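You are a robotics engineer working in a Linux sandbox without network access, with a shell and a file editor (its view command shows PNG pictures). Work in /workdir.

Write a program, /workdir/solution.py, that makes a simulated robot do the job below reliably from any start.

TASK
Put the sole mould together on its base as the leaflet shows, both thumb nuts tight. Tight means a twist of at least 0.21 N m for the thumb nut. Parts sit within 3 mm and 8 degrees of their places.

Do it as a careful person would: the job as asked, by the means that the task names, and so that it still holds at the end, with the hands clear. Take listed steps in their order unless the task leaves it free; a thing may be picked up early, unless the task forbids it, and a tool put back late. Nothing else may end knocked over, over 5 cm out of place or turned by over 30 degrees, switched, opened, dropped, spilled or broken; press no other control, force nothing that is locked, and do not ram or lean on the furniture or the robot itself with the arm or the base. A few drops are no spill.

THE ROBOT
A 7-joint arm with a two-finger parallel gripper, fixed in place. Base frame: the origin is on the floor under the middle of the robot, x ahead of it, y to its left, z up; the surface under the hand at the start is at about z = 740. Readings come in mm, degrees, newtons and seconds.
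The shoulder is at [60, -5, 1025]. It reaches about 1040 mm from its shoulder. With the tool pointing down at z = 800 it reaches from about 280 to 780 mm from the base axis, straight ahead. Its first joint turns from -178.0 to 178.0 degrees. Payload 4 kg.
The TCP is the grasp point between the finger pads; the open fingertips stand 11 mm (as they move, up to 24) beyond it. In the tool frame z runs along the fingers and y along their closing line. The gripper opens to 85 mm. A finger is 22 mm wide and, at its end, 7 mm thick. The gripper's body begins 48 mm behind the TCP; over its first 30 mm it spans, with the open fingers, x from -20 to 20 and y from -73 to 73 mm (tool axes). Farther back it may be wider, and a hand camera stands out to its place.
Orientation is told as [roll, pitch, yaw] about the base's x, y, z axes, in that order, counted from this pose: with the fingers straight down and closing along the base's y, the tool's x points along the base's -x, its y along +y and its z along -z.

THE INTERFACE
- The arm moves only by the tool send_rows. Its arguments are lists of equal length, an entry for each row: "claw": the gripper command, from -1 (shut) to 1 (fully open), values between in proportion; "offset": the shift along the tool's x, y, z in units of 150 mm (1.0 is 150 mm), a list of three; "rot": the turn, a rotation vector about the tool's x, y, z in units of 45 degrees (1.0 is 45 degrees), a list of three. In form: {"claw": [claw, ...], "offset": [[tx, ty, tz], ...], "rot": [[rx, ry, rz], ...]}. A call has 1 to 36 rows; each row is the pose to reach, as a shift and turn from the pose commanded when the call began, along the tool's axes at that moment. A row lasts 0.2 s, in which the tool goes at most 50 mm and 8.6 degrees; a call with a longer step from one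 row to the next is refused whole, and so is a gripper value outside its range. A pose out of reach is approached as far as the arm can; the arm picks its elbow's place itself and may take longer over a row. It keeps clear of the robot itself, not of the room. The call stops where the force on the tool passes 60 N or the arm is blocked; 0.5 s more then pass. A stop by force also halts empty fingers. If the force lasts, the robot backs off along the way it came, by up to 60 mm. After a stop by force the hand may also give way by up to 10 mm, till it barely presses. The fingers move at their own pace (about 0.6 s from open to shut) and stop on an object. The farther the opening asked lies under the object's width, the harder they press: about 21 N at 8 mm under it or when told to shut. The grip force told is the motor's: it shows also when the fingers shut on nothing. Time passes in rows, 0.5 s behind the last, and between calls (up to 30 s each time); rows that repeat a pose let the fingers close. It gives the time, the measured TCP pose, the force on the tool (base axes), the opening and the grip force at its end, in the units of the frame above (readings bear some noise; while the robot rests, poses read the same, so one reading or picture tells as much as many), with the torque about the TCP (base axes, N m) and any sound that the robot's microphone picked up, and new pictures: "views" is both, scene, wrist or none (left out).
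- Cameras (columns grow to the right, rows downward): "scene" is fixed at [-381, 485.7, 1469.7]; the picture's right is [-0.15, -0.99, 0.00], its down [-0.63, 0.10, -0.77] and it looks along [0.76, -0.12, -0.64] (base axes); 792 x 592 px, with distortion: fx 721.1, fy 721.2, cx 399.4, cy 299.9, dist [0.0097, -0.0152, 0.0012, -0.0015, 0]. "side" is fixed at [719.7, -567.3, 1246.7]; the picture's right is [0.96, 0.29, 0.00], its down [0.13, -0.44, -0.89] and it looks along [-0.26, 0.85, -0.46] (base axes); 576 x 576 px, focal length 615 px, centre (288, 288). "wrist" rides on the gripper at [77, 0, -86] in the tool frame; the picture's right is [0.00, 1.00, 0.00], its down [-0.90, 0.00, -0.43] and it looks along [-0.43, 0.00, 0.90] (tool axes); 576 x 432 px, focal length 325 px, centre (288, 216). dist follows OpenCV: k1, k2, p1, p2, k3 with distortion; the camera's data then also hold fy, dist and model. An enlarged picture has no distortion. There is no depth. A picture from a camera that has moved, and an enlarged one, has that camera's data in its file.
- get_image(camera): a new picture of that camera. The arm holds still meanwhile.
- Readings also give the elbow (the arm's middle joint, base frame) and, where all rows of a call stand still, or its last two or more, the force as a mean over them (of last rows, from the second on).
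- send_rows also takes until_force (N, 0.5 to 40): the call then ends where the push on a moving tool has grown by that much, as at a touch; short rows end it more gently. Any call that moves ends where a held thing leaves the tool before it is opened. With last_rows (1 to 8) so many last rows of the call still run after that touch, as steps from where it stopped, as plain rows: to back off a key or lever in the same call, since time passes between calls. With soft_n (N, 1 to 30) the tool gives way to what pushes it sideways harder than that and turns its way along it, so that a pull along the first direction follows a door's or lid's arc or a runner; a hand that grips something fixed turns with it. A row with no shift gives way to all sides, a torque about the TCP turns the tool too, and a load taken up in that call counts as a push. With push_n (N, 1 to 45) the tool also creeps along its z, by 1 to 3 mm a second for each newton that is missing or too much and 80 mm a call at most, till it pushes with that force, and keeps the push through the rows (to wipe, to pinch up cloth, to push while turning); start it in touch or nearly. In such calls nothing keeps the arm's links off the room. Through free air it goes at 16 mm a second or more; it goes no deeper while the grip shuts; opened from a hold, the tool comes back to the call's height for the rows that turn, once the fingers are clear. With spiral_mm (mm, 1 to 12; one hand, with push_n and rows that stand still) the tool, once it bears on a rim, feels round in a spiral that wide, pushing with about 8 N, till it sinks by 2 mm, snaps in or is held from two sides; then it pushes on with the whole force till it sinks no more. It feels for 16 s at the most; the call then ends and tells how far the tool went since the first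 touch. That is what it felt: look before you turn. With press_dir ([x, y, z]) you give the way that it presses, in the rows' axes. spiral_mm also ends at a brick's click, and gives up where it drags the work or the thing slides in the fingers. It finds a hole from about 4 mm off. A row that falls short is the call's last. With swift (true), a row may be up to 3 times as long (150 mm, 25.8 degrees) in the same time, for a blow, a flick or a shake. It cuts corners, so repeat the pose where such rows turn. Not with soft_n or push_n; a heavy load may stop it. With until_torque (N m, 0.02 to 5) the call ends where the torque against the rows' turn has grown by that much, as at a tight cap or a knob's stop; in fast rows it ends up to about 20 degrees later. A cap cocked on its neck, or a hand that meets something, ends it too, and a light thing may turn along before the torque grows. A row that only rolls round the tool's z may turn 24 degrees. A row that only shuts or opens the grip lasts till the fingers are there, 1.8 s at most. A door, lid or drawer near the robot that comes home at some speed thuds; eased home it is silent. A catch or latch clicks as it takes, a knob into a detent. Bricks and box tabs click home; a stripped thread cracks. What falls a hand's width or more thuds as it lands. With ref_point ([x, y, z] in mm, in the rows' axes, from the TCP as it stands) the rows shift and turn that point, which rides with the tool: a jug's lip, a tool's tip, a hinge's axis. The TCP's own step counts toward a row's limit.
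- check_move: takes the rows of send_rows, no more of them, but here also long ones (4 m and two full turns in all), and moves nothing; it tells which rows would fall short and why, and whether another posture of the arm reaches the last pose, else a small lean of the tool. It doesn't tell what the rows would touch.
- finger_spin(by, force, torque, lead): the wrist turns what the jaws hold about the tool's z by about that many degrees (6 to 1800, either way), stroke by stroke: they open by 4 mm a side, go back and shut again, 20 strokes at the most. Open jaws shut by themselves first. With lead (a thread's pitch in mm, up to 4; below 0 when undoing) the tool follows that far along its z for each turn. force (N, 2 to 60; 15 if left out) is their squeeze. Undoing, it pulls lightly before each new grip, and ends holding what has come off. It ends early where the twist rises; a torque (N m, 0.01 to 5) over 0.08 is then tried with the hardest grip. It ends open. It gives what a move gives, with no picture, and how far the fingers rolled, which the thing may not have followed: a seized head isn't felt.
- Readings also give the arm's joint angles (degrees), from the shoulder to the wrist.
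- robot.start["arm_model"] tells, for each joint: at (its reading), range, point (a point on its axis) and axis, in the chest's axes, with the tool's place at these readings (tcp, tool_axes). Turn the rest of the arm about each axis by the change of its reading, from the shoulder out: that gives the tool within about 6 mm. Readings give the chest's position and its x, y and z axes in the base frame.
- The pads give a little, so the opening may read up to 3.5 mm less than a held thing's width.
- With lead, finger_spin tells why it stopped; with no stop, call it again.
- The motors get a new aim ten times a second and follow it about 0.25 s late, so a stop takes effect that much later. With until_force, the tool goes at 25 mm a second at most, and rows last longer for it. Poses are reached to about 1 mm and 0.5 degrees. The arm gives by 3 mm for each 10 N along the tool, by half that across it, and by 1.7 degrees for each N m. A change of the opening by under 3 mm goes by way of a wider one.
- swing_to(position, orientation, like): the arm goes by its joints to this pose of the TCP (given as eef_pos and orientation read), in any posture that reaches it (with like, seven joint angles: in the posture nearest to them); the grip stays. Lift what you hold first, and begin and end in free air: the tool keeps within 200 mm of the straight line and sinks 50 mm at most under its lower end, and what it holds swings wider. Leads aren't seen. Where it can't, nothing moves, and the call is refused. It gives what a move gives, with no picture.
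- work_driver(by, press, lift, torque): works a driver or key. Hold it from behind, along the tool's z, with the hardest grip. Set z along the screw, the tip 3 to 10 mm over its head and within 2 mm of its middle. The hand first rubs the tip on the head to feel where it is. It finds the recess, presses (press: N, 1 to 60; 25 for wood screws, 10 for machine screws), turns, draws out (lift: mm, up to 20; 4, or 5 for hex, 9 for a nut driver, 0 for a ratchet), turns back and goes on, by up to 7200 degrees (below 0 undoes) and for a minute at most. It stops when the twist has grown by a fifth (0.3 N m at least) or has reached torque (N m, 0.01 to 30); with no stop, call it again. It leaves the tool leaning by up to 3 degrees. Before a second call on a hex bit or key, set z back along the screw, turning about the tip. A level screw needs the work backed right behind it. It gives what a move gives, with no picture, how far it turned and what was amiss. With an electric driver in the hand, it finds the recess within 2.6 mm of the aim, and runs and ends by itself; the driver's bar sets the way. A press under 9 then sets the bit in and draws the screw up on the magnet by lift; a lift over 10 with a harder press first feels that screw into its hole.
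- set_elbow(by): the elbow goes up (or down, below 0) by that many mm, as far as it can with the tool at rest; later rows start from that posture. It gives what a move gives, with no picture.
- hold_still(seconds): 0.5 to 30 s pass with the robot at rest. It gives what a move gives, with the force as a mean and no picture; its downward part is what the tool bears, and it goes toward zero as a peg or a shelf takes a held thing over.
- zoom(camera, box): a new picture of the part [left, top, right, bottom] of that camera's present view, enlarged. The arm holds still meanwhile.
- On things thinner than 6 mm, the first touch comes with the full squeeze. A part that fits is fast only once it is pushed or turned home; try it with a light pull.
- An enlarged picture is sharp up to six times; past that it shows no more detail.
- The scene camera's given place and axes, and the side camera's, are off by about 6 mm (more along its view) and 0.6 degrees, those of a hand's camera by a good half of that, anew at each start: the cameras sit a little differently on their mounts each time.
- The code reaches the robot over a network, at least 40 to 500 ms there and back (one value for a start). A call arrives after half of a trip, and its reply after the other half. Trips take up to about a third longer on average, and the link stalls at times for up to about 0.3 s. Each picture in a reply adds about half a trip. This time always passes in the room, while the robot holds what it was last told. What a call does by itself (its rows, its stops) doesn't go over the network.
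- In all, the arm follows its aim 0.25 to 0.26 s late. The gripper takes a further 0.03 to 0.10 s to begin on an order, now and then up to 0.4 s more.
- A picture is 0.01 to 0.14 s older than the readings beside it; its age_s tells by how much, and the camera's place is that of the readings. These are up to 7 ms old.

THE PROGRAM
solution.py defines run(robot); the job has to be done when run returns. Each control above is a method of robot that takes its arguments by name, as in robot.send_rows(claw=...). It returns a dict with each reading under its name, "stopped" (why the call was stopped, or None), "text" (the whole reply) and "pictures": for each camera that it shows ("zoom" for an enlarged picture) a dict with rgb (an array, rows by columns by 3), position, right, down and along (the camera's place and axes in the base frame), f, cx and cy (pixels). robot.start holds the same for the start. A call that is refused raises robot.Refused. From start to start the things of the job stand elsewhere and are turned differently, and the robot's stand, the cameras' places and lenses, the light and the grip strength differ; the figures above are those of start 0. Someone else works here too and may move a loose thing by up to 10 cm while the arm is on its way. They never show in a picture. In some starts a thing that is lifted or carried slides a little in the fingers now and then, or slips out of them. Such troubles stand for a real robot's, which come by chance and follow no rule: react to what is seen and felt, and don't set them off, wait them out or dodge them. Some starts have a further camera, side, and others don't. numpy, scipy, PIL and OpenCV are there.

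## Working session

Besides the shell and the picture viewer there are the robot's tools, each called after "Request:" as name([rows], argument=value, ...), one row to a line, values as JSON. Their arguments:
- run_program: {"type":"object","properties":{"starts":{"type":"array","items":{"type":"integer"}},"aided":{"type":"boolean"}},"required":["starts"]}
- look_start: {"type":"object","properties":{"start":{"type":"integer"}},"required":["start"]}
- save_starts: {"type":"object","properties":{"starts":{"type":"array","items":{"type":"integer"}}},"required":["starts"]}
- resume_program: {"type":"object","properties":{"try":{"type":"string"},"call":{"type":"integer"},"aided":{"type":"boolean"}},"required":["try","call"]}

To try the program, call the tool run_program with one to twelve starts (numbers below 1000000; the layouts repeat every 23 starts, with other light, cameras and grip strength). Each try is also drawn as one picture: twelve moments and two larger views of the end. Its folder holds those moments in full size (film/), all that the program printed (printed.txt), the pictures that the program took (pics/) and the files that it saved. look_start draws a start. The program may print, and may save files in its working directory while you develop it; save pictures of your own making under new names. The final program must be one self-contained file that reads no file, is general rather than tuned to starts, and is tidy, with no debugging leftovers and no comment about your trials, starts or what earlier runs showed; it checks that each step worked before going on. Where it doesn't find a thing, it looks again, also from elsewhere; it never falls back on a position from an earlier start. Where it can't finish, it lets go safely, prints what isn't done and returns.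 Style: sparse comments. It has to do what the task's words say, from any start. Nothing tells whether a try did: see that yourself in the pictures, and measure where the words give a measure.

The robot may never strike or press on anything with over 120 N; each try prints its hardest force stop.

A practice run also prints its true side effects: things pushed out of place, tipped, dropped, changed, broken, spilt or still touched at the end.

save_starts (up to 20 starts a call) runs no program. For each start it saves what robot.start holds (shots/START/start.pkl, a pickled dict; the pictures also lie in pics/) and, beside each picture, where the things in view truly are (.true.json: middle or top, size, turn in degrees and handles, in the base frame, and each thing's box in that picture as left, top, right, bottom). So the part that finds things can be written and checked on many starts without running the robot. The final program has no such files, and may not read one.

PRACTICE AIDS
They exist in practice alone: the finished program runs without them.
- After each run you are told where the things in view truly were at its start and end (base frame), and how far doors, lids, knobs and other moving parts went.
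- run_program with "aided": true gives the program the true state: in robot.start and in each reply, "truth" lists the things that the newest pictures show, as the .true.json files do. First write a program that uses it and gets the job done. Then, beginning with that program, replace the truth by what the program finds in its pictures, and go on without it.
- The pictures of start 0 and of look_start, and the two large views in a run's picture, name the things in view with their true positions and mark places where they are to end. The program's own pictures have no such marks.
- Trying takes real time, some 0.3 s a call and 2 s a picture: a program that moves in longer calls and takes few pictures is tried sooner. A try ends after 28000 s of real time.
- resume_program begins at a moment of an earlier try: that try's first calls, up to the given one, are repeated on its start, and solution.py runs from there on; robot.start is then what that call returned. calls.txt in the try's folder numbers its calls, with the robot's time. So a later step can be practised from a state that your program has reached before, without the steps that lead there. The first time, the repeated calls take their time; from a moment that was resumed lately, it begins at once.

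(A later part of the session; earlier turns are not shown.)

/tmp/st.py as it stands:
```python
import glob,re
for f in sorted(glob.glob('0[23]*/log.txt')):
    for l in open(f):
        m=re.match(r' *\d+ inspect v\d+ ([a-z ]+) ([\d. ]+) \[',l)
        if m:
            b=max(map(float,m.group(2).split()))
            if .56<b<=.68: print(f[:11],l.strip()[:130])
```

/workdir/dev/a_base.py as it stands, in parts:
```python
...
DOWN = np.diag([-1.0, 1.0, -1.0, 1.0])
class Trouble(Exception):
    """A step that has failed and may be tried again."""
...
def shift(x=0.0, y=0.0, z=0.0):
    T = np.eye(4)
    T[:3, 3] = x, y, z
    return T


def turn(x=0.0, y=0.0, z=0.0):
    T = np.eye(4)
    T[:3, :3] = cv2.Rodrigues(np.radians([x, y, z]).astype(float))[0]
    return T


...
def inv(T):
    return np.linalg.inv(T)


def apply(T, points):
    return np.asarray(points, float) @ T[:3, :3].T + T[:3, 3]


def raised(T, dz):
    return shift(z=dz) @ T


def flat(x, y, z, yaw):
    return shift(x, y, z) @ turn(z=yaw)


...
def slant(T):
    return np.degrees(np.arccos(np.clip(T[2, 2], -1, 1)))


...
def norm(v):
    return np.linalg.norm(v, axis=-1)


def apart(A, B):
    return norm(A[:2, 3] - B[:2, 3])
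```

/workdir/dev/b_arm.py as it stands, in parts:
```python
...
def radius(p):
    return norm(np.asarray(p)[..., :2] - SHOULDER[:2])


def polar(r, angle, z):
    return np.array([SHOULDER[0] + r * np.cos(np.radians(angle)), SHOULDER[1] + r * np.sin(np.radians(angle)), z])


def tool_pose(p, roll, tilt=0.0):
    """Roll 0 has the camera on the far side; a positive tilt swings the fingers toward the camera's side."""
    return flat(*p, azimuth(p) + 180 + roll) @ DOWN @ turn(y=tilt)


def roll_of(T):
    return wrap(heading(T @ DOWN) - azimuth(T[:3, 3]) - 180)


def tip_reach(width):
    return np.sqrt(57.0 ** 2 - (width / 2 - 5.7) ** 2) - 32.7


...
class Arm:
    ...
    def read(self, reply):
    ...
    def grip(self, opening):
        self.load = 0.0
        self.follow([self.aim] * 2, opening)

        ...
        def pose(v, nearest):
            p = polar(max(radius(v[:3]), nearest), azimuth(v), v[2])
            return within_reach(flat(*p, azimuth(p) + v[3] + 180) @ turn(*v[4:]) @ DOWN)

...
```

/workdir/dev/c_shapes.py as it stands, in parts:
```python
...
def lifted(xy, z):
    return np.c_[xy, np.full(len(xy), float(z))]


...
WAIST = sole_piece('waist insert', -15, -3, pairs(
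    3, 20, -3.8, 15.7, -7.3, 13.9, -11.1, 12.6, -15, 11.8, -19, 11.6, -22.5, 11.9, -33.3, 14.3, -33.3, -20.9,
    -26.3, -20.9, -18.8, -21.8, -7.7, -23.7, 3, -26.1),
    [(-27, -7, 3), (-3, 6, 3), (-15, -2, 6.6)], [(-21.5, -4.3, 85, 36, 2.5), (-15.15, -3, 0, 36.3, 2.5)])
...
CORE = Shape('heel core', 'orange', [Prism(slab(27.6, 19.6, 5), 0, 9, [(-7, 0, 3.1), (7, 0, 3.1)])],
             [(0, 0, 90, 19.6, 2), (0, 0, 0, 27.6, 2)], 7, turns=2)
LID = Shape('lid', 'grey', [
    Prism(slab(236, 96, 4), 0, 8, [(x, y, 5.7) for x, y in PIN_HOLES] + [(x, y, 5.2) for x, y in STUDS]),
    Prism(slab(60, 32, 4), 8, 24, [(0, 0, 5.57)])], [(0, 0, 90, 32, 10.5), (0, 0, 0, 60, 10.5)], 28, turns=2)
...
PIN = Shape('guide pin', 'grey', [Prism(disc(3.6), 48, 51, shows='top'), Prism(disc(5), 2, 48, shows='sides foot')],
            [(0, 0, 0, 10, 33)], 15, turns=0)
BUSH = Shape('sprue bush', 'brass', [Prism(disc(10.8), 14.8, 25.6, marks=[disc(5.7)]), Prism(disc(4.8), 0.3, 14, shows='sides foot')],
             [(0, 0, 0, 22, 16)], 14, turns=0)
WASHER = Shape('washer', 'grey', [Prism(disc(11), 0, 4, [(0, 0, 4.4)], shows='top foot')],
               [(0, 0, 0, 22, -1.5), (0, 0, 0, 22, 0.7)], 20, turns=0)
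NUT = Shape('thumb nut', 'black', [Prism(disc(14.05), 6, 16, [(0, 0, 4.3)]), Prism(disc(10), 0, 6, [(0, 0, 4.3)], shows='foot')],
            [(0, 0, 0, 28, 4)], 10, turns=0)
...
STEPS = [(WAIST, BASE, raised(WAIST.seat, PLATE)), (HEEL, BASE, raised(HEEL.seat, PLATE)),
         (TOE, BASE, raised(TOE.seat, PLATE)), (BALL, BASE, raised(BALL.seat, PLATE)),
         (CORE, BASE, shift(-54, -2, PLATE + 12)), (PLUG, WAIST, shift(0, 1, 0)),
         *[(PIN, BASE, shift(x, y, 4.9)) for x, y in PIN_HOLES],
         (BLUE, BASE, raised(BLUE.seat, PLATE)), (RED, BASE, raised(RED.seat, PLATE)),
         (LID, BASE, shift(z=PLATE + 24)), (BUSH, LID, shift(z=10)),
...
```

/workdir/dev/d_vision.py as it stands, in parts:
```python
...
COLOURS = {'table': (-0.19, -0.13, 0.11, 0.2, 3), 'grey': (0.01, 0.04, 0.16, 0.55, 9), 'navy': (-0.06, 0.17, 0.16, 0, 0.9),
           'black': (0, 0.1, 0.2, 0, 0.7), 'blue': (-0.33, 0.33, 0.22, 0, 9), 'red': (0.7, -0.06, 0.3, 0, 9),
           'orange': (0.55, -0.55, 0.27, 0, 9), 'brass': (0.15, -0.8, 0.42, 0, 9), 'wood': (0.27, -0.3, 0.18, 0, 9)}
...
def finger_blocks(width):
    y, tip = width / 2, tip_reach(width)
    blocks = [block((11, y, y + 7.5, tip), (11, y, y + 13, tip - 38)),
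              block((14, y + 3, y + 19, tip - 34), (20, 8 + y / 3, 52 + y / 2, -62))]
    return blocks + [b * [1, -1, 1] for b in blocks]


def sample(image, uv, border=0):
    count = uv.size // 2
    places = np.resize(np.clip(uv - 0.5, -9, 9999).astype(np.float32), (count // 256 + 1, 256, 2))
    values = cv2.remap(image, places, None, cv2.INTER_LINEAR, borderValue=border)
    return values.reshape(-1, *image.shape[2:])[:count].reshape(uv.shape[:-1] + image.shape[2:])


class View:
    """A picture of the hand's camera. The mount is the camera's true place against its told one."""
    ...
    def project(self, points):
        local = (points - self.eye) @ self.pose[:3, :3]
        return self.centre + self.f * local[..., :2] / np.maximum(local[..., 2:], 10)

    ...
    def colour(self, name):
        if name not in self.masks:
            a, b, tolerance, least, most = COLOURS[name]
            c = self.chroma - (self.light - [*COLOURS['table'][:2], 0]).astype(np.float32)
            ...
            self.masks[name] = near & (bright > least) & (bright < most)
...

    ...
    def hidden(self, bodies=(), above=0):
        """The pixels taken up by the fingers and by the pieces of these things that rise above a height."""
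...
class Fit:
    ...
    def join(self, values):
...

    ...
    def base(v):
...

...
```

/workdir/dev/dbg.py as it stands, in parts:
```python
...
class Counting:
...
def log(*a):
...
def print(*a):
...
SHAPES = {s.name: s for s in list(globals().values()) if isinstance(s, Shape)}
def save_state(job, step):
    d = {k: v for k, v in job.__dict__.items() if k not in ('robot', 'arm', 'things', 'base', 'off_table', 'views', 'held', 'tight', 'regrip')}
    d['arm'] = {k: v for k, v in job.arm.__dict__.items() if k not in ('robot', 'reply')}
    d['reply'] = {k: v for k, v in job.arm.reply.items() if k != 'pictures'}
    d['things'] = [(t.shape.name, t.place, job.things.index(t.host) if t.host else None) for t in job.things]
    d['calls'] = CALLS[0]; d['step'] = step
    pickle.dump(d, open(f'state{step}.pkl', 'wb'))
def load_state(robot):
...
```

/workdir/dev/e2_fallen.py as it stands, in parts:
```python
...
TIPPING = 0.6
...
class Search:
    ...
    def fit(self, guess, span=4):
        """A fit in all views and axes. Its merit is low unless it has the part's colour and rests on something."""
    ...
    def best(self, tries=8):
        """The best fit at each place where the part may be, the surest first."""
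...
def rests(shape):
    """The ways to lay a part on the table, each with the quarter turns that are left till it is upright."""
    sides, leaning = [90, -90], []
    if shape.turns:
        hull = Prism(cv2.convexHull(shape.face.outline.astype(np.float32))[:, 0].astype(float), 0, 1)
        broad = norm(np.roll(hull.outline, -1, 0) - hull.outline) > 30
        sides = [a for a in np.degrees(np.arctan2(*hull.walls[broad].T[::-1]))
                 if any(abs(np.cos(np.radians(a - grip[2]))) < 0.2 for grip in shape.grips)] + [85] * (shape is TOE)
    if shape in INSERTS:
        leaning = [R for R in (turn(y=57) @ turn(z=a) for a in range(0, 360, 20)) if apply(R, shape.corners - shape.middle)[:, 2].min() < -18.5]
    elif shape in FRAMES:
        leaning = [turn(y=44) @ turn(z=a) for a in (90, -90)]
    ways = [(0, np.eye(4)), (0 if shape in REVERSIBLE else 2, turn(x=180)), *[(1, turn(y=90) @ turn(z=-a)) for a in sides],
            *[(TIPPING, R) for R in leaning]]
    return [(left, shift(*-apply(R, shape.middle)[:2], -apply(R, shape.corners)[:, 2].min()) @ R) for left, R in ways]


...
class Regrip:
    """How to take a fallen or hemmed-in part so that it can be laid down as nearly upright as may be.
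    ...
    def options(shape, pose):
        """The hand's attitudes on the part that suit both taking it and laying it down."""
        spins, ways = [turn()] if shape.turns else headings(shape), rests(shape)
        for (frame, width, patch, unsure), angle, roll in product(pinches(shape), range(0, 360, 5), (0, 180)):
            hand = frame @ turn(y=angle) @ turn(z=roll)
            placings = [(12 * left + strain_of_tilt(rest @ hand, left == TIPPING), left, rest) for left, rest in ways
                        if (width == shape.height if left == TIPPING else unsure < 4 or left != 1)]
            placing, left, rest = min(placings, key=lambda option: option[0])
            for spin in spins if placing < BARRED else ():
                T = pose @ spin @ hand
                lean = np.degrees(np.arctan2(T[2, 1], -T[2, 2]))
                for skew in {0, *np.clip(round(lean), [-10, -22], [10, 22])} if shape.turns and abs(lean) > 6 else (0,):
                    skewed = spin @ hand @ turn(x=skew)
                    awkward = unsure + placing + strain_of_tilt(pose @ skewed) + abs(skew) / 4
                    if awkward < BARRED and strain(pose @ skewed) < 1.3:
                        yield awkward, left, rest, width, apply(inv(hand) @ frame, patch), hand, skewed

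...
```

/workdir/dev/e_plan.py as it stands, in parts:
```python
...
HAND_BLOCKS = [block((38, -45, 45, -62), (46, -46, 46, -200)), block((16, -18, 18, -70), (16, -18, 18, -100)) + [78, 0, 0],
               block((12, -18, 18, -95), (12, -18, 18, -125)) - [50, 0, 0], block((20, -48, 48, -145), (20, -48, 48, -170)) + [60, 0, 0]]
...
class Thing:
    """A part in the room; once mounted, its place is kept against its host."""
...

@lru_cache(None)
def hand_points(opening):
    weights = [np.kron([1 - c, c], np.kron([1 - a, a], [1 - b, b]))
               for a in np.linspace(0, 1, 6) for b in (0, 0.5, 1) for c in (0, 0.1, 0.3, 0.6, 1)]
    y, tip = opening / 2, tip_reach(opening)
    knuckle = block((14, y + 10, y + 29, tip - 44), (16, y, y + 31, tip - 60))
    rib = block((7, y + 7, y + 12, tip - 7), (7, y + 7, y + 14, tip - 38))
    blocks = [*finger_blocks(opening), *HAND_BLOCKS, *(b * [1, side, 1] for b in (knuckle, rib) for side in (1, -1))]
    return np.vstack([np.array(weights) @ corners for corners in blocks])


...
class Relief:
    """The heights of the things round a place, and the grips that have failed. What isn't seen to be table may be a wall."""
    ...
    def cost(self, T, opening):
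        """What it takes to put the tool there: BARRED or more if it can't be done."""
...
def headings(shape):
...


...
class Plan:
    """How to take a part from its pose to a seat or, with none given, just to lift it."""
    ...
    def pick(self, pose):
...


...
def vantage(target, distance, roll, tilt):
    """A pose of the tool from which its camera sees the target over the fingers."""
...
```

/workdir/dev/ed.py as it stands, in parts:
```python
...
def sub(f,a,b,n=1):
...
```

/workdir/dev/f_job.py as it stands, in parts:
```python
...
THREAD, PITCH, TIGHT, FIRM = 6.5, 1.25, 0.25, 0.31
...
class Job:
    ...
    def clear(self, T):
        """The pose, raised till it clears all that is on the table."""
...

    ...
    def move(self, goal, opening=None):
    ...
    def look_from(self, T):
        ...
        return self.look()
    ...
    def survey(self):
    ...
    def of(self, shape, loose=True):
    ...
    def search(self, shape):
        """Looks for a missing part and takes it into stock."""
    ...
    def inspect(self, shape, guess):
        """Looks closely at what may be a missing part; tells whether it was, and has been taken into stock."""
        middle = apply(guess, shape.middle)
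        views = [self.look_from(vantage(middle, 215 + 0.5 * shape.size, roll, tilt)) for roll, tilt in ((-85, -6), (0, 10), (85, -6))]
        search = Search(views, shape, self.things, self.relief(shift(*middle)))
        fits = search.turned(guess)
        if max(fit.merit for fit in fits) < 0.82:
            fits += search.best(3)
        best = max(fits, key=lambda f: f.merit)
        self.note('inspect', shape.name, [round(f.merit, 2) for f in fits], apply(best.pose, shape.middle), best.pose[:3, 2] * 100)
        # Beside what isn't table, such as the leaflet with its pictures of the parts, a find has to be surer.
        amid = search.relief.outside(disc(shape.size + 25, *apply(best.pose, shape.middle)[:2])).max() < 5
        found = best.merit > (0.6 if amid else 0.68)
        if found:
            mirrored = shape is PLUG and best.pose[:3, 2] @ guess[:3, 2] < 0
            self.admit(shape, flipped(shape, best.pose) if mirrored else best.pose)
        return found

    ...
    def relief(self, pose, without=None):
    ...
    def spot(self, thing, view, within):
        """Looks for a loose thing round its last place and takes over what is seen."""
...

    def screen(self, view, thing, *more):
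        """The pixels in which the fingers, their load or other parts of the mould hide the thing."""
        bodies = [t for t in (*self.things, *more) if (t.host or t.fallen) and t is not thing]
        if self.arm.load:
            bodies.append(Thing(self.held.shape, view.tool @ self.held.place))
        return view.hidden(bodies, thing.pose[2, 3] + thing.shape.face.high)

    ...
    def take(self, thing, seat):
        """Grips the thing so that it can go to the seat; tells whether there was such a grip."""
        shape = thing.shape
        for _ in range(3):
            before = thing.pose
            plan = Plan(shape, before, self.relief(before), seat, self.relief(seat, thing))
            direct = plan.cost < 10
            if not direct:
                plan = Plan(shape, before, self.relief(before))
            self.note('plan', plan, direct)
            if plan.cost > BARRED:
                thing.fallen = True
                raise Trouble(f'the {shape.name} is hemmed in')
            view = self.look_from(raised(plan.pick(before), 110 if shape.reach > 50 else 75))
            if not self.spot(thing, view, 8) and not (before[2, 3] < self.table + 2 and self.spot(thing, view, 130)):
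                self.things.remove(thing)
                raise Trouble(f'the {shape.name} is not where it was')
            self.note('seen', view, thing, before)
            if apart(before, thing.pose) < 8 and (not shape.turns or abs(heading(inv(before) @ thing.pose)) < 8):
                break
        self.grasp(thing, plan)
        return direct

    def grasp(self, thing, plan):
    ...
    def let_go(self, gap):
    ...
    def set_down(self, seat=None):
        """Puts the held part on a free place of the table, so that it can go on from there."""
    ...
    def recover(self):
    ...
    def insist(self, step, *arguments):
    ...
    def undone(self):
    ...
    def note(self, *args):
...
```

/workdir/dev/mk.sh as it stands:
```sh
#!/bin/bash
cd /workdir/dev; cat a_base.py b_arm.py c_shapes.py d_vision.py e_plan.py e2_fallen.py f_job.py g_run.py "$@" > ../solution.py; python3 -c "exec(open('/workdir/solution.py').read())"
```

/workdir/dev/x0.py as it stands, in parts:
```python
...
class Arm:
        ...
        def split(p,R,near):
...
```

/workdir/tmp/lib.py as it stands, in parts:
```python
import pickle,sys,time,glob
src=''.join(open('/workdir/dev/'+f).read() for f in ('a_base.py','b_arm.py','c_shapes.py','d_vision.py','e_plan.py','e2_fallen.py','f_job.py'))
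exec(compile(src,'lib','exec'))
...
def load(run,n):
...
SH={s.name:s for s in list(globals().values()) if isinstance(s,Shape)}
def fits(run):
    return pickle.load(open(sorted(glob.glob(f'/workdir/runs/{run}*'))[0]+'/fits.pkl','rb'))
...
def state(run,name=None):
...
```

```bash
cd /workdir/tmp; cat > t3.py <<'E'
from lib import *
import os
def chroma(v,shape,T):
    uv=v.project(apply(T,lifted(shape.skin,shape.face.high)))
    ok=(sample(v.hidden(),uv,1)==0)
    if ok.sum()<4: return None
    c=sample(v.chroma-(v.light-[-.19,-.13,0]).astype(np.float32),uv)[ok]
    return np.r_[np.median(c,0), sample(v.colour(shape.colour),uv)[ok].mean(), np.median(sample(v.rgb,uv)[ok],0)]
v=load('039_start119',37); F=[f for f in fits('039_start119') if f['shape']=='heel core']
T=flat(295.7,-317.1,738.9,0)
print('bad',chroma(v,CORE,T@shift(0,0,0)), v.light)
print('good',chroma(load('039_start119',58),CORE,T))
# colour margins of every part in its pick view, over the recent runs
import re,collections
R=collections.defaultdict(list)
for d in sorted(glob.glob('/workdir/runs/03[89]_start*')+glob.glob('/workdir/runs/029_start*')+glob.glob('/workdir/runs/034_start*')):
    run=os.path.basename(d); job=None
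    try: job=state(run,'0')
    except Exception: continue
    for l in open(d+'/log.txt'):
        m=re.match(r' *\d+ seen +v(\d+) ([a-z ]+) \[(.*?)\] \[(.*?)\]',l)
        if not m: continue
        p=np.array(m[4].split(),float); s=SH[m[2]]
        c=[t for t in job.things if t.shape is s and norm(t.pose[:2,3]-p[:2])<5]
        if not c: continue
        T=c[0].pose.copy(); T[:3,3]=p
        dd=pickle.load(open(f'{d}/v{int(m[1]):03d}.pkl','rb')); v=View(dd['pic'],dd['width'],dd['mount'],dd['light']); v.rgb=dd['pic']['rgb']
        x=chroma(v,s,T)
        if x is not None: R[s.name].append((x,run,m[1]))
for n,L in R.items():
    X=np.array([x for x,_,_ in L]); print(n,len(X),COLOURS[SH[n].colour]); print('  min',X.min(0),'\n  max',X.max(0), '\n  worst', [(round(float(x[3]),2),r[-3:],k) for x,r,k in sorted(L,key=lambda e:e[0][3])[:3]])
E
time OMP_NUM_THREADS=1 python3 t3.py
```

```text
bad [  0.32  -0.38   0.07   0.3  235.   184.   134.  ] [-0.28 -0.06  5.15]
good [  0.46  -0.56  -0.08   0.91 222.   150.    92.  ]
waist insert 46 (0.01, 0.04, 0.16, 0.55, 9)
  min [-0.03 -0.02 -0.56  0.81 70.   66.   69.  ] 
  max [  0.06   0.11   0.11   1.   204.   207.   231.  ] 
  worst [(0.81, '111', '14'), (0.89, 't42', '14'), (1.0, 't28', '16')]
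heel insert 46 (0.01, 0.04, 0.16, 0.55, 9)
  min [ -0.01  -0.03   0.12   1.   151.   144.   138.  ] 
  max [  0.05   0.06   0.35   1.   234.   227.   239.  ] 
  worst [(1.0, 't28', '19'), (1.0, 't29', '19'), (1.0, 't30', '19')]
toe insert 44 (0.01, 0.04, 0.16, 0.55, 9)
  min [-0.04 -0.01 -0.57  0.77 76.   72.   72.  ] 
  max [  0.05   0.09   0.03   1.   153.   157.   175.  ] 
  worst [(0.77, 't46', '22'), (0.83, '115', '22'), (0.91, 't32', '24')]
ball insert 43 (0.01, 0.04, 0.16, 0.55, 9)
  min [ -0.02  -0.03   0.01   1.   143.   141.   139.  ] 
  max [  0.03   0.07   0.31   1.   254.   254.   255.  ] 
  worst [(1.0, 't28', '25'), (1.0, 't29', '32'), (1.0, 't30', '33')]
heel core 43 (0.55, -0.55, 0.27, 0, 9)
  min [  0.47  -0.66  -0.82   0.99 110.    60.    30.  ] 
  max [  0.63  -0.46   0.06   1.   254.   164.    99.  ] 
  worst [(0.99, '117', '42'), (1.0, 't28', '28'), (1.0, 't29', '35')]
size plug 42 (0.15, -0.8, 0.42, 0, 9)
  min [  0.06  -0.95  -0.39   1.   124.    91.    30.  ] 
  max [  0.29  -0.55   0.34   1.   252.   235.   131.  ] 
  worst [(1.0, 't28', '31'), (1.0, 't29', '38'), (1.0, 't30', '39')]
guide pin 166 (0.01, 0.04, 0.16, 0.55, 9)
  min [ -0.06  -0.07   0.18   1.   150.   147.   152.  ] 
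  max [  0.05   0.09   0.68   1.   255.   255.   255.  ] 
  worst [(1.0, 't28', '34'), (1.0, 't28', '37'), (1.0, 't28', '40')]
blue side frame 40 (-0.33, 0.33, 0.22, 0, 9)
  min [ -0.3    0.28  -0.53   0.96  61.    77.   106.  ] 
  max [ -0.24   0.35  -0.05   1.   130.   173.   236.  ] 
  worst [(0.96, '105', '53'), (0.96, '107', '53'), (0.97, 't61', '46')]
red side frame 40 (0.7, -0.06, 0.3, 0, 9)
  min [  0.67  -0.14  -0.72   0.96 129.5   62.5   58.  ] 
  max [  0.75  -0.04  -0.3    1.   206.   104.    98.  ] 
  worst [(0.96, '103', '49'), (0.96, '117', '77'), (0.96, 't48', '56')]
lid 39 (0.01, 0.04, 0.16, 0.55, 9)
  min [ -0.01  -0.02   0.24   0.99 144.   144.   145.  ] 
  max [  0.03   0.03   0.38   1.   245.   241.   247.  ] 
  worst [(0.99, 't28', '52'), (0.99, 't30', '64'), (0.99, 't53', '95')]
sprue bush 38 (0.15, -0.8, 0.42, 0, 9)
  min [  0.07  -1.07  -0.17   1.   152.   116.    39.  ] 
  max [  0.28  -0.84   0.17   1.   253.   234.    99.  ] 
  worst [(1.0, 't29', '62'), (1.0, 't30', '71'), (1.0, 't32', '61')]
washer 78 (0.01, 0.04, 0.16, 0.55, 9)
  min [-0.03 -0.08 -0.48  0.83 87.5  82.5  75.5 ] 
  max [  0.07   0.07   0.51   1.   252.   253.5  255.  ] 
  worst [(0.83, 't42', '64'), (0.86, '111', '63'), (0.98, 't70', '109')]
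thumb nut 73 (0, 0.1, 0.2, 0, 0.7)
  min [-0.03  0.01 -1.43  1.   31.5  29.   29.  ] 
  max [ 0.06  0.18 -0.75  1.   74.   76.   88.  ] 
  worst [(1.0, '109', '69'), (1.0, 't29', '71'), (1.0, 't29', '84')]
real	0m21.071s
user	0m19.244s
sys	0m1.444s
```

```bash
cd /workdir/dev; cat ed.py; cat > /tmp/x.py <<'E'
from ed import *
sub('f_job.py','''            view = self.look_from(raised(plan.pick(before), 110 if shape.reach > 50 else 75))
            if not self.spot(thing, view, 8) and not (before[2, 3] < self.table + 2 and self.spot(thing, view, 130)):
                self.things.remove(thing)
                raise Trouble(f'the {shape.name} is not where it was')
            self.note('seen', view, thing, before)
''','''            if not self.sight(thing, raised(plan.pick(before), 110 if shape.reach > 50 else 75)):
                self.things.remove(thing)
                raise Trouble(f'the {shape.name} is not where it was')
''')
sub('f_job.py','''    def screen(self, view, thing, *more):''','''    def sight(self, thing, above):
        """Looks for a loose thing from above its grip and, as glare may hide it there, from another side."""
        before, roll = thing.pose, roll_of(above)
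        for T in (above, vantage(before[:3, 3], 200 + 0.5 * thing.shape.size, roll - np.copysign(80, roll), 0)):
            view = self.look_from(T)
            if self.spot(thing, view, 8) or before[2, 3] < self.table + 2 and self.spot(thing, view, 130):
                self.note('seen', view, thing, before)
                if T is not above:
                    self.move(self.clear(above))
                return True
        return False

    def screen(self, view, thing, *more):''')
sub('f_job.py','''            fits += search.best(3)
''','''            fits += [fit for fit in search.best(3) if apart(fit.pose, guess) < 80 + shape.size]
''')
sub('e2_fallen.py','''        leaning = [turn(y=44) @ turn(z=a) for a in (90, -90)]
''','''        leaning = [turn(y=44) @ turn(z=a) for a in (90, -90)]
    elif shape is WASHER:
        leaning = [turn(y=lean) @ turn(z=a) for lean in (45, 135) for a in (90, -90)]
''')
sub('e2_fallen.py','''                        if (width == shape.height if left == TIPPING else unsure < 4 or left != 1)]''',
'''                        if ((width == shape.height) != (shape is WASHER) if left == TIPPING else unsure < 4 or left != 1)]''')
sub('e_plan.py','''@lru_cache(None)
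def hand_points(opening):
    weights = [np.kron([1 - c, c], np.kron([1 - a, a], [1 - b, b]))
               for a in np.linspace(0, 1, 6) for b in (0, 0.5, 1) for c in (0, 0.1, 0.3, 0.6, 1)]
    y, tip''','''def dotted(corners, across, apart, along):
    """Points on a block's faces, at these shares of its sides."""
    return np.array([np.kron([1 - c, c], np.kron([1 - a, a], [1 - b, b]))
                     for a, b, c in product(across, apart, along) if {a, b, c} & {0, 1}]) @ corners


@lru_cache(None)
def hand_points(opening):
    y, tip''')
sub('e_plan.py','''    blocks = [*finger_blocks(opening), *HAND_BLOCKS, *(b * [1, side, 1] for b in (knuckle, rib) for side in (1, -1))]
    return np.vstack([np.array(weights) @ corners for corners in blocks])
''','''    fingers = [*finger_blocks(opening), *(b * [1, side, 1] for b in (knuckle, rib) for side in (1, -1))]
    return np.vstack([dotted(b, np.linspace(0, 1, 6), (0, 0.5, 1), (0, 0.1, 0.3, 0.6, 1)) for b in fingers] +
                     [dotted(b, *(np.linspace(0, 1, int(side / 9) + 2) for side in np.ptp(b, axis=0))) for b in HAND_BLOCKS])
''')
sub('e_plan.py','def dotted(corners, across, apart, along):','def dotted(corners, *shares):')
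sub('e_plan.py','product(across, apart, along)','product(*shares)')
E
PYTHONPATH=. python3 /tmp/x.py; cd ../tmp; cat > t4.py <<'E'
import sys,os
import lib
from lib import *
old={}
exec(compile(''.join(open('/workdir/dev/old10/'+f).read() for f in ('a_base.py','b_arm.py','c_shapes.py','d_vision.py','e_plan.py')),'old','exec'),old)
new_hp=lib.hand_points
print(len(new_hp(30)),len(old['hand_points'](30)))
if sys.argv[1]=='pin':
    job=state('039_start118','f176'); d=pickle.load(open('/workdir/runs/039_start118/regrip185.pkl','rb')); th=Thing(PIN,d['pose'],fallen=True); job.things.append(th)
    for hp in (old['hand_points'],new_hp):
        lib.hand_points=hp; t=time.time()
        p=Regrip(PIN,th.pose,job.relief(th.pose),job.relief(th.pose,th)); print(p.cost,p.left,slant(p.pick(th.pose)@DOWN),roll_of(p.pick(th.pose)),time.time()-t)
else:
  for run in sys.argv[1:]:
    out=[];T=[0,0]
    for k,(shape,host,offset) in enumerate(STEPS):
        try: job=state(run,str(k))
        except IndexError: continue
        if not job.of(shape): continue
        thing=min(job.of(shape),key=lambda t:radius(t.pose[:3,3])); seat=job.of(host,False)[0].pose@raised(offset,THREAD*(shape is NUT))
        r=[]; a,b=job.relief(thing.pose),job.relief(seat,thing)
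        for i,hp in enumerate((old['hand_points'],new_hp)):
            lib.hand_points=hp; t=time.time()
            p=Plan(shape,thing.pose,a,seat,b); T[i]+=time.time()-t; r.append(round(float(p.cost),2))
        if abs(r[0]-r[1])>0.02: out.append((shape.name,r))
    print(run,np.round(T,1),out,flush=True)
E
export OMP_NUM_THREADS=1; python3 t4.py pin; (python3 t4.py 038_start10{0..9} > a.txt & python3 t4.py 038_start11{0,1} 039_start11{5..9} 039_start12{0,1,2} > b.txt; wait); cat a.txt b.txt
```

```text
import re
def sub(f,a,b,n=1):
    s=open('/workdir/dev/'+f).read(); assert a in s,(f,a); open('/workdir/dev/'+f,'w').write(s.replace(a,b,n))
def swap(f,name,new):
    """replace a def/class (by name) with new text"""
    s=open('/workdir/dev/'+f).read()
    m=re.search(r'^( *)(def|class) '+name+r'\b.*?(?=^\1\S|^ {0,3}\S|\Z)' if False else r'^( *)(def|class) '+name+r'\b',s,re.M); assert m,name
    ind=len(m.group(1)); lines=s[m.start():].split('\n'); k=1
    while k<len(lines) and (not lines[k].strip() or len(lines[k])-len(lines[k].lstrip())>ind): k+=1
    while not lines[k-1].strip(): k-=1
    open('/workdir/dev/'+f,'w').write(s[:m.start()]+new.strip('\n')+'\n'+'\n'.join(lines[k:]))
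1990 1080
8.0829755524314 0 55.000009995260925 -100.64097053098212 0.2707207202911377
13.52704517399202 1 9.88314448090898e-06 -99.22918393835903 0.40767955780029297
1990 1080
1990 1080Traceback (most recent call last):
  File "/workdir/tmp/t4.py", line 20, in <module>
    thing=min(job.of(shape),key=lambda t:radius(t.pose[:3,3])); seat=job.of(host,False)[0].pose@raised(offset,THREAD*(shape is NUT))
                                                                     ~~~~~~~~~~~~~~~~~~^^^
IndexError: list index out of range
Traceback (most recent call last):
  File "/workdir/tmp/t4.py", line 20, in <module>
    thing=min(job.of(shape),key=lambda t:radius(t.pose[:3,3])); seat=job.of(host,False)[0].pose@raised(offset,THREAD*(shape is NUT))
                                                                     ~~~~~~~~~~~~~~~~~~^^^
IndexError: list index out of range
```

```bash
cd /workdir/tmp; cat > s8.py <<'E'
import sys
from lib import *
off=np.zeros((441,421),np.float32)
for name in sys.argv[1:]:
    shape=[s for n,s in SH.items() if n.startswith(name)][0]
    ways=[('flip',turn(x=180)),('side',turn(y=90))]
    if shape is BUSH: ways.append(('lean',turn(y=68)))
    if shape is CORE: ways.append(('side2',turn(x=90)))
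    for tag,R in ways:
        res=[];t=time.time()
        for r,yaw in ((400,10),(400,100),(550,200),(550,290),(620,60),(740,45),(740,135)):
            R0=shift(*-apply(R,shape.middle)[:2],-apply(R,shape.corners)[:,2].min())@R
            pose=flat(*polar(r,10,740),yaw+10)@R0; th=Thing(shape,pose)
            p=Regrip(shape,pose,Relief([th],pose[:3,3],740,off,[]),Relief([],pose[:3,3],740,off,[]))
            res.append(f'{p.cost:5.1f} L{p.left} w{p.width:.0f} {slant(p.pick(pose)@DOWN):.0f}>{slant(p.rest@p.grip@DOWN):.0f}' if p.cost<1e3 else 'none')
        print(name,tag,' | '.join(res),round((time.time()-t)/7,1),flush=True)
E
export OMP_NUM_THREADS=1; (python3 s8.py washer thumb "heel core" > a.txt & python3 s8.py sprue size guide > b.txt; wait); cat a.txt b.txt
```

```text
washer flip   4.9 L0 w22 0>0 |   4.9 L0 w22 0>0 |   4.9 L0 w22 0>0 |   4.9 L0 w22 0>0 |   4.9 L0 w22 0>0 |   6.4 L0 w22 10>10 |   6.4 L0 w22 10>10 1.5
washer side  11.5 L0.6 w22 0>45 |  11.5 L0.6 w22 0>45 |  11.5 L0.6 w22 0>45 |  11.5 L0.6 w22 0>45 |  11.5 L0.6 w22 0>45 |  11.6 L0.6 w22 35>10 |  11.6 L0.6 w22 35>10 0.3
thumb flip  19.0 L1 w28 35>55 |  19.0 L1 w28 35>55 |  18.5 L1 w28 55>35 |  18.5 L1 w28 55>35 |  18.5 L1 w28 55>35 |  18.5 L1 w28 55>35 |  18.5 L1 w28 55>35 0.4
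thumb side   5.3 L0 w28 35>55 |   5.4 L0 w28 35>55 |  13.4 L1 w28 0>0 |   5.3 L0 w28 35>55 |   9.6 L0 w28 38>55 |  14.3 L1 w28 10>10 |   5.5 L0 w28 35>55 0.2
heel core flip   2.3 L0 w28 0>0 |   2.3 L0 w28 0>0 |   2.3 L0 w28 0>0 |   2.3 L0 w28 0>0 |   2.3 L0 w28 0>0 |   3.5 L0 w28 10>10 |   3.5 L0 w28 10>10 0.2
heel core side   6.6 L0 w20 35>55 |   6.6 L0 w20 35>55 |  23.2 L0 w27 32>55 |   6.6 L0 w20 35>55 |   6.7 L0 w20 35>55 |   6.8 L0 w20 35>55 |   6.8 L0 w20 35>55 0.2
heel core side2  18.3 L0 w29 34>55 |  18.3 L0 w29 34>55 |  18.3 L0 w29 34>55 |  20.9 L0 w29 34>55 |  18.5 L0 w29 34>55 |  18.4 L0 w29 34>55 |  18.4 L0 w29 34>55 0.3
sprue flip  20.0 L1 w22 55>35 |  20.0 L1 w22 55>35 |  19.3 L1 w22 55>35 |  19.3 L1 w22 55>35 |  19.3 L1 w22 55>35 |  19.3 L1 w22 55>35 |  19.3 L1 w22 55>35 0.4
sprue side   5.1 L0 w22 35>55 |   5.2 L0 w22 35>55 |  13.3 L1 w22 0>0 |   5.1 L0 w22 35>55 |   8.9 L0 w22 38>55 |  14.2 L1 w22 10>10 |   5.3 L0 w22 35>55 0.2
sprue lean   3.8 L0 w22 13>55 |   3.8 L0 w22 13>55 |   5.0 L0 w22 13>55 |   3.8 L0 w22 13>55 |   3.8 L0 w22 13>55 |  14.1 L1 w22 22>0 |   4.0 L0 w22 13>55 0.2
size flip  18.8 L1 w12 35>55 |  18.8 L1 w12 35>55 |  18.8 L1 w12 35>55 |  18.8 L1 w12 35>55 |  18.8 L1 w12 35>55 |  18.9 L1 w12 35>55 |  18.9 L1 w12 35>55 0.4
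size side   8.4 L0 w12 40>50 |   8.5 L0 w12 40>50 |  13.4 L1 w12 0>0 |   7.0 L0 w12 55>35 |  13.4 L1 w12 0>0 |  14.9 L1 w12 10>10 |   8.0 L0 w12 55>35 0.2
guide flip  19.4 L1 w10 35>55 |  19.4 L1 w10 35>55 |  19.4 L1 w10 35>55 |  19.4 L1 w10 35>55 |  19.4 L1 w10 35>55 |  19.5 L1 w10 35>55 |  19.5 L1 w10 35>55 0.5
guide side   8.0 L0 w10 40>50 |   8.0 L0 w10 40>50 |  13.5 L1 w10 0>0 |   7.5 L0 w10 55>35 |  10.8 L0 w10 35>55 |  15.5 L1 w10 10>10 |   8.0 L0 w10 50>40 0.2
```

```bash
cd /workdir/tmp; sed -i "s/^def fits(run):/SH['base']=BASE\ndef fits(run):/" lib.py; sed -i "s/^def save_state/SHAPES['base'] = BASE\ndef save_state/" ../dev/dbg.py; export OMP_NUM_THREADS=1; (python3 t4.py 038_start10{0..9} > a.txt & python3 t4.py 038_start11{0,1} 039_start11{5..9} 039_start12{0,1,2} > b.txt; wait); cat a.txt b.txt
```

```text
1990 1080
038_start100 [0.6 2.3] []
038_start101 [0.5 0.6] []
038_start102 [0.4 0.5] []
038_start103 [0.5 0.6] []
038_start104 [0.4 0.5] []
038_start105 [0.6 0.7] []
038_start106 [0.4 0.5] []
038_start107 [0.4 0.5] []
038_start108 [0.4 0.5] []
038_start109 [0.4 0.5] []
1990 1080
038_start110 [0.6 2.4] []
038_start111 [0.8 0.9] []
039_start115 [0.4 0.4] []
039_start116 [0.7 0.8] []
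039_start117 [0.5 0.6] []
039_start118 [0.6 0.7] []
039_start119 [0.5 0.6] []
039_start120 [0.4 0.5] []
039_start121 [0.8 0.9] []
039_start122 [0.5 0.6] []
```

```bash
cd /workdir/runs; grep -h "twists" 038_start*/log.txt | python3 -c "
import sys,re
for l in sys.stdin:
    pass
"; for d in 038_start*; do python3 - $d <<'E'
import sys,re
L=open(sys.argv[1]+'/log.txt').read().splitlines(); out=[]
for l in L:
    if ' stroke ' in l: out.append('|')
    if ' twists ' in l:
        t=eval(re.findall(r'\[.*?\]',l)[0]); out.append(f'{max(t):.2f}({len(t)})')
print(sys.argv[1][-3:],' '.join(out))
E
done; sed -n '/>>> 300 /,/^== /p' 039_start120/log.txt | cut -c1-150 | head -14; grep -n "track.*base" 039_start120/log.txt | awk '{print}' | grep -v 'q0.[89]\|q1.00' | cut -c1-140 | head; cat ../dev/st.py ../dev/m2.py
```

```text
100 | | 0.17(18) 0.32(7) | 0.34(16) | 0.43(7)
101 | | 0.33(10) | 0.37(7) | 0.60(6)
102 
103 | | 0.31(18) | 0.16(18) 0.33(16) | 0.32(2)
104 | | 0.19(18) 0.45(7) | 0.19(18) 0.33(11) | 0.42(7)
105 | | 0.36(5) | 0.33(7) | 0.45(3)
106 | | 0.38(17) | 0.32(15) | 0.35(2)
107 | | 0.32(8) | 0.33(5) | 0.34(8)
108 | | 0.29(18) 0.38(6) | 0.17(18) 0.34(3) | 0.42(6)
109 | | 0.33(10) | 0.15(18) 0.36(9) | 0.52(10)
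110 | | 0.39(16) | 0.19(18) 0.35(5) | 0.66(2)
111 | | 0.32(3) | 0.41(6) | 0.30(18) 0.36(2)
>>> 300 Trying again: the part slipped out of the fingers.
304 track   v62 base q0.78 u0.78 s0.33 [ 0.3 -0.2 -0.  -0.  -0.   0. ]
304 placed  v62 blue side frame q0.19 u0.18 s0.57 [-0.4  0.9 -0.  -0.4 -0.1  0.1]
310 found   v65 blue side frame 0.80 [476.8 265.3 782.3] 91
316 inspect v68 blue side frame 0.77 0.43 0.71 0.41 0.76 [476.9 264.9 782.3] [-7.7 99.7 -2.2]
   admit blue side frame [476.9 264.9 782.3] slant 91 fallen True
316 regrip  blue side frame cost 14.3 left 0.6 w 24 open 32 pick tilt 2 roll -28 put tilt 46
320 grip    err [-0.   0.3  0.4] [-0.2  0.1 -0. ] F [ 0.2 -0.5 -0.2] w 24.3 24.9 t 642.2
320 setdown 0.1 6 [417.9 383.  765.2] 524 -26
323 laid    err [ 0.2  0.4 -0.6] [ 0.2 -0.1 -0.2] F [ 0.2  0.1 -2.7] w 24.3 24.6 t 650.5
333 found   v71 blue side frame 0.97 [413.3 390.2 751.9] 0
339 inspect v74 blue side frame 0.97 0.16 0.70 0.13 [413.4 390.1 752.1] [ -0.1  -0.  100. ]
   admit blue side frame [413.4 390.1 752.8] slant 0 fallen False
339 plan    cost 0.39 w19.2 tilt 0 lean 0 open 35.2 
24: 72 track   v20 base q0.66 u0.84 s0.47 [ 0.2  0.1 -0.   0.  -0.  -0. ]
137:304 track   v62 base q0.78 u0.78 s0.33 [ 0.3 -0.2 -0.  -0.  -0.   0. ]
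153:346 track   v76 base q0.60 u0.62 s0.33 [ 1.4 -4.9 -0.  -0.  -0.   2.4]
154:348 track   v77 base q0.47 u0.51 s0.35 [ 1.5 -4.2 -0.  -0.  -0.   1.9]
182:398 track   v87 base q0.00 u0.00 s0.01 [-0.2 -4.9 -0.   0.  -0.   2.3]
185:402 track   v89 base q0.00 u0.00 s0.00 [ 0. -0.  0. -0.  0. -0.]
222:478 track   v99 base q0.78 u0.81 s0.37 [-0.  0. -0.  0.  0. -0.]
236:505 track   v102 base q0.74 u0.74 s0.08 [0.1 0.5 0.  0.  0.  0.6]
import sys,glob,pickle,base64,zlib
f=glob.glob(f'/workdir/runs/{sys.argv[1]}*')[0]; b=open(f'{f}/state{int(sys.argv[2]):02d}.pkl','rb').read()
open('/workdir/dev/state.py','w').write(f'STATE = {base64.b64encode(zlib.compress(b))!r}\n'); print(f,'call',pickle.loads(b)['calls'])
def run(robot):
    arm = Arm(robot)
    for z, tilt in ((970, 25), (790, 0), (860, 0)):
        for r in (280, 330, 400, 500, 620, 700):
            out = []
            for sign in (1, -1):
                P = arm.route([tool_pose(polar(r, 30 * sign, z), 0, tilt)], 100)[::2] + [tool_pose(polar(r, sign * a, z), 0, tilt) for a in range(60, 145, 5)]
                n = len(P) - 17
                S = np.array([unscrew(inv(arm.aim) @ T) for T in P])
                t = robot.check_move(claw=[1] * len(P), offset=(S[:, :3] / 150).tolist(), rot=(S[:, 3:] / 45).tolist())['text']
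                out.append((n, t[:230]))
            print(z, tilt, r, out)
```

```bash
cd /workdir/dev; python3 - <<'E'
import base64,zlib
b=open('/workdir/runs/039_start115/statef534.pkl','rb').read()
open('state.py','w').write(f'STATE = {base64.b64encode(zlib.compress(b))!r}\n')
E
cat > e15.py <<'E'
_spot = Job.spot; MISS = [0]
def spot(self, thing, view, within):
    MISS[0] += 1
    if MISS[0] % 3: return False
    return _spot(self, thing, view, within)
Job.spot = spot
def run(robot):
    job, step = load_state(Counting(robot))
    job.tight, job.regrip = set(), None
    for shape, host, offset in STEPS[15:17]:
        job.note('step', shape)
        job.insist(job.put_in, shape, job.of(host, False)[0], raised(offset, THREAD * (shape is NUT)))
    print(job.undone())
E
./mk.sh dbg.py state.py e15.py; sed -n 533,535p ../runs/039_start115/calls.txt
```

```text
533 1023.0 s send_rows
534 1023.1 s get_image
535 1039.3 s send_rows
```

Request:
resume_program(try="039_start115", call=534)

```text
start 115: the program crashed; ended at 1444 s after 202 calls; force stops 0; side effects: none; picture: runs/040_start115/film.png
truly, at the start (base frame, mm): mould base middle [472.0, 315.0, 776.0], turned -42.0 degrees; heel insert middle [589.0, 480.0, 746.0], turned -133.0 degrees; waist insert middle [208.0, 365.0, 746.0], turned -139.0 degrees; ball insert middle [471.0, 513.0, 746.0], turned -175.0 degrees; toe insert middle [609.0, -53.0, 746.0], turned 49.0 degrees; heel core middle [345.0, 234.0, 744.0], turned 76.0 degrees; size plug middle [114.0, 651.0, 750.0], turned -97.0 degrees; guide pin middle [655.0, 107.0, 769.0], turned -56.0 degrees; guide pin middle [683.0, 66.0, 769.0], turned -56.0 degrees; guide pin middle [711.0, 24.0, 769.0], turned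 -56.0 degrees; guide pin middle [739.0, -17.0, 769.0], turned -56.0 degrees; side frame middle [231.0, 495.0, 752.0], turned 112.0 degrees; side frame middle [364.0, 679.0, 752.0], turned -80.0 degrees; mould lid middle [780.0, 207.0, 752.0], turned 150.0 degrees; sprue bush middle [493.0, 132.0, 753.0], turned 55.0 degrees; washer middle [627.0, 58.0, 769.0], turned -56.0 degrees
truly, at the end (base frame, mm): mould base middle [472.0, 315.0, 776.0], turned -42.0 degrees; heel insert middle [430.0, 350.0, 766.0], turned -42.0 degrees; waist insert middle [459.0, 323.0, 766.0], turned -43.0 degrees; ball insert middle [489.0, 300.0, 766.0], turned -43.0 degrees; toe insert middle [609.0, -53.0, 746.0], turned 49.0 degrees; heel core middle [345.0, 234.0, 744.0], turned 76.0 degrees; size plug middle [114.0, 652.0, 750.0], turned -97.0 degrees; guide pin middle [393.0, 338.0, 770.0], turned -28.0 degrees; guide pin middle [683.0, 66.0, 769.0], turned -56.0 degrees; guide pin middle [711.0, 24.0, 769.0], turned -56.0 degrees; guide pin middle [551.0, 292.0, 770.0], turned 0.0 degrees; side frame middle [231.0, 495.0, 752.0], turned 112.0 degrees; side frame middle [364.0, 679.0, 752.0], turned -80.0 degrees; mould lid middle [780.0, 207.0, 752.0], turned 150.0 degrees; sprue bush middle [501.0, 148.0, 749.0], turned 38.0 degrees; washer middle [550.0, 245.0, 762.0], turned -140.0 degrees
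552 Trying again: the washer is not where it was.
580 Trying again: the washer is not in its seat.
593 Trying again: the washer is not where it was.
621 Trying again: the washer is not in its seat.
Traceback (most recent call last):
  File "solution.py", line 1926, in run
    job.insist(job.put_in, shape, job.of(host, False)[0], raised(offset, THREAD * (shape is NUT)))
    ~~~~~~~~~~^^^^^^^^^^^^^^^^^^^^^^^^^^^^^^^^^^^^^^^^^^^^^^^^^^^^^^^^^^^^^^^^^^^^^^^^^^^^^^^^^^^^
  File "solution.py", line 1795, in insist
    return step(*arguments)
  File "solution.py", line 1696, in put_in
    self.fetch(shape, thing.pose)
    ~~~~~~~~~~^^^^^^^^^^^^^^^^^^^
  File "solution.py", line 1680, in fetch
    self.search(shape)
    ~~~~~~~~~~~^^^^^^^
  File "solution.py", line 1410, in search
    raise Stuck(f'the {shape.name} was not found')
<run_path>.Stuck: the washer was not found
```

```bash
cd /workdir/dev; cat e14.py
```

```text
import traceback
_rests = rests
MODE = [None]
def rests(shape):
    ways = _rests(shape)
    if MODE[0] is None: return ways
    return [(1 if left != TIPPING else left, R) for left, R in ways if left == MODE[0]] + [(50, np.eye(4))]
_admit = Job.admit
def admit(self, shape, pose):
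    _admit(self, shape, pose); t = self.things[-1]
    log('   admit', shape.name, apply(t.pose, shape.middle), 'slant', round(slant(t.pose)), 'fallen', t.fallen)
Job.admit = admit
def run(robot):
    job = Job(Counting(robot)); job.survey()
    rng = np.random.default_rng(int(abs(robot.start['eef_pos'][0]) * 10))
    def once(shape):
        if job.missing(shape): job.search(shape)
        t = job.of(shape)[0]; t.fallen = True; job.stand_up(t)
    def right(shape):
        for _ in range(8):
            if job.missing(shape): job.search(shape)
            t = job.of(shape)[0]
            if not t.fallen: return
            job.stand_up(t)
        raise Stuck('rounds')
    for shape in [TOE, rng.choice([HEEL, WAIST])]:
        for plan in ([1, TIPPING], [1, 2])[:1]:
            log('==', shape.name, plan, round(time.time() - T0))
            try:
                for MODE[0] in plan:
                    for _ in range(3):
                        if job.missing(shape): job.search(shape)
                        t = job.of(shape)[0]
                        if MODE[0] != 1 or Regrip(shape, t.pose, job.relief(t.pose), job.relief(t.pose, t)).cost < BARRED: break
                        job.take(t, job.base.pose); job.set_down(job.base.pose)
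                    job.insist(once, shape)
                MODE[0] = None
                job.insist(right, shape)
                print('OK', shape.name, plan)
            except SystemError:
                return
            except Exception as e:
                print('FAIL', shape.name, repr(e)); log(traceback.format_exc()); MODE[0] = None; job.recover()
```

```bash
cd /workdir/tmp; cat > t5.py <<'E'
import lib
from lib import *
_r=lib.rests
lib.rests=lambda s:[(l,R) for l,R in _r(s) if l==1]+[(50,np.eye(4))]
for run in ['039_start115','039_start116','039_start117','039_start118']:
    job=state(run,'0')
    for t in job.of(WASHER):
        p=Regrip(WASHER,t.pose,job.relief(t.pose),job.relief(t.pose,t)); print(run,p.cost)
lib.rests=lambda s:[(1,shift(z=11)@turn(y=90)@turn(z=a)@shift(z=-2)) for a in (90,-90)]
E
OMP_NUM_THREADS=1 python3 t5.py
cd ../dev; cat > e15.py <<'E'
import traceback
_spot = Job.spot; MISS = [0, False]
def spot(self, thing, view, within):
    MISS[0] += MISS[1]
    if MISS[0] % 3: return False
    return _spot(self, thing, view, within)
Job.spot = spot
def run(robot):
    job = Job(Counting(robot)); job.survey(); arm = job.arm
    try:
        t = min(job.of(WASHER), key=lambda t: radius(t.pose[:3, 3]))
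        class P: width = 22; opening = 38; left = 1
        best = None
        for spin in headings(WASHER):
            grip = flat(0, 0, 2, 180) @ DOWN @ turn(y=-33) @ shift(z=4 - tip_reach(22))
            c = job.relief(t.pose).cost(t.pose @ spin @ grip, 38) + abs(abs(roll_of(t.pose @ spin @ grip)) - 110) / 200
            if best is None or c < best[0]: best = c, spin
        print('cost', best[0])
        P.grip = grip; P.pick = lambda pose: pose @ best[1] @ grip
        P.rest = min((R for l, R in rests(WASHER) if l == 1), key=lambda R: slant(R @ grip @ DOWN))
        job.sight(t, raised(tool_pose(t.pose[:3, 3], 0), 100))
        job.move(job.clear(P.pick(t.pose))); job.grasp(t, P); job.regrip = P; job.held.fallen = True
        job.set_down()
        print('state', [(round(slant(w.pose)), w.fallen) for w in job.of(WASHER)])
        for w in job.of(WASHER):
            if not w.fallen and w.pose[2, 3] > job.table + 10: w.host, w.place = job.base, inv(job.base.pose) @ w.pose
        job.insist(job.fetch, WASHER, job.base.pose @ STEPS[14][2]); print('fetched', arm.width); job.set_down()
    except Exception as e:
        print('FAIL', repr(e)); log(traceback.format_exc()); job.recover()
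    MISS[1] = True
    job.insist(job.put_in, WAIST, job.base, STEPS[0][2]); print('waist in')
    job.insist(job.fetch, LID, job.base.pose @ STEPS[12][2]); print('lid held', arm.width); job.let_go(12)
E
./mk.sh dbg.py e15.py
```

```text
039_start115 118.23147652085561
039_start115 118.1462735906883
039_start116 118.39234257223288
039_start116 118.23792956906028
039_start117 118.01167983430184
039_start117 118.01167983430184
039_start118 118.01167942969782
039_start118 118.0685693800552
```

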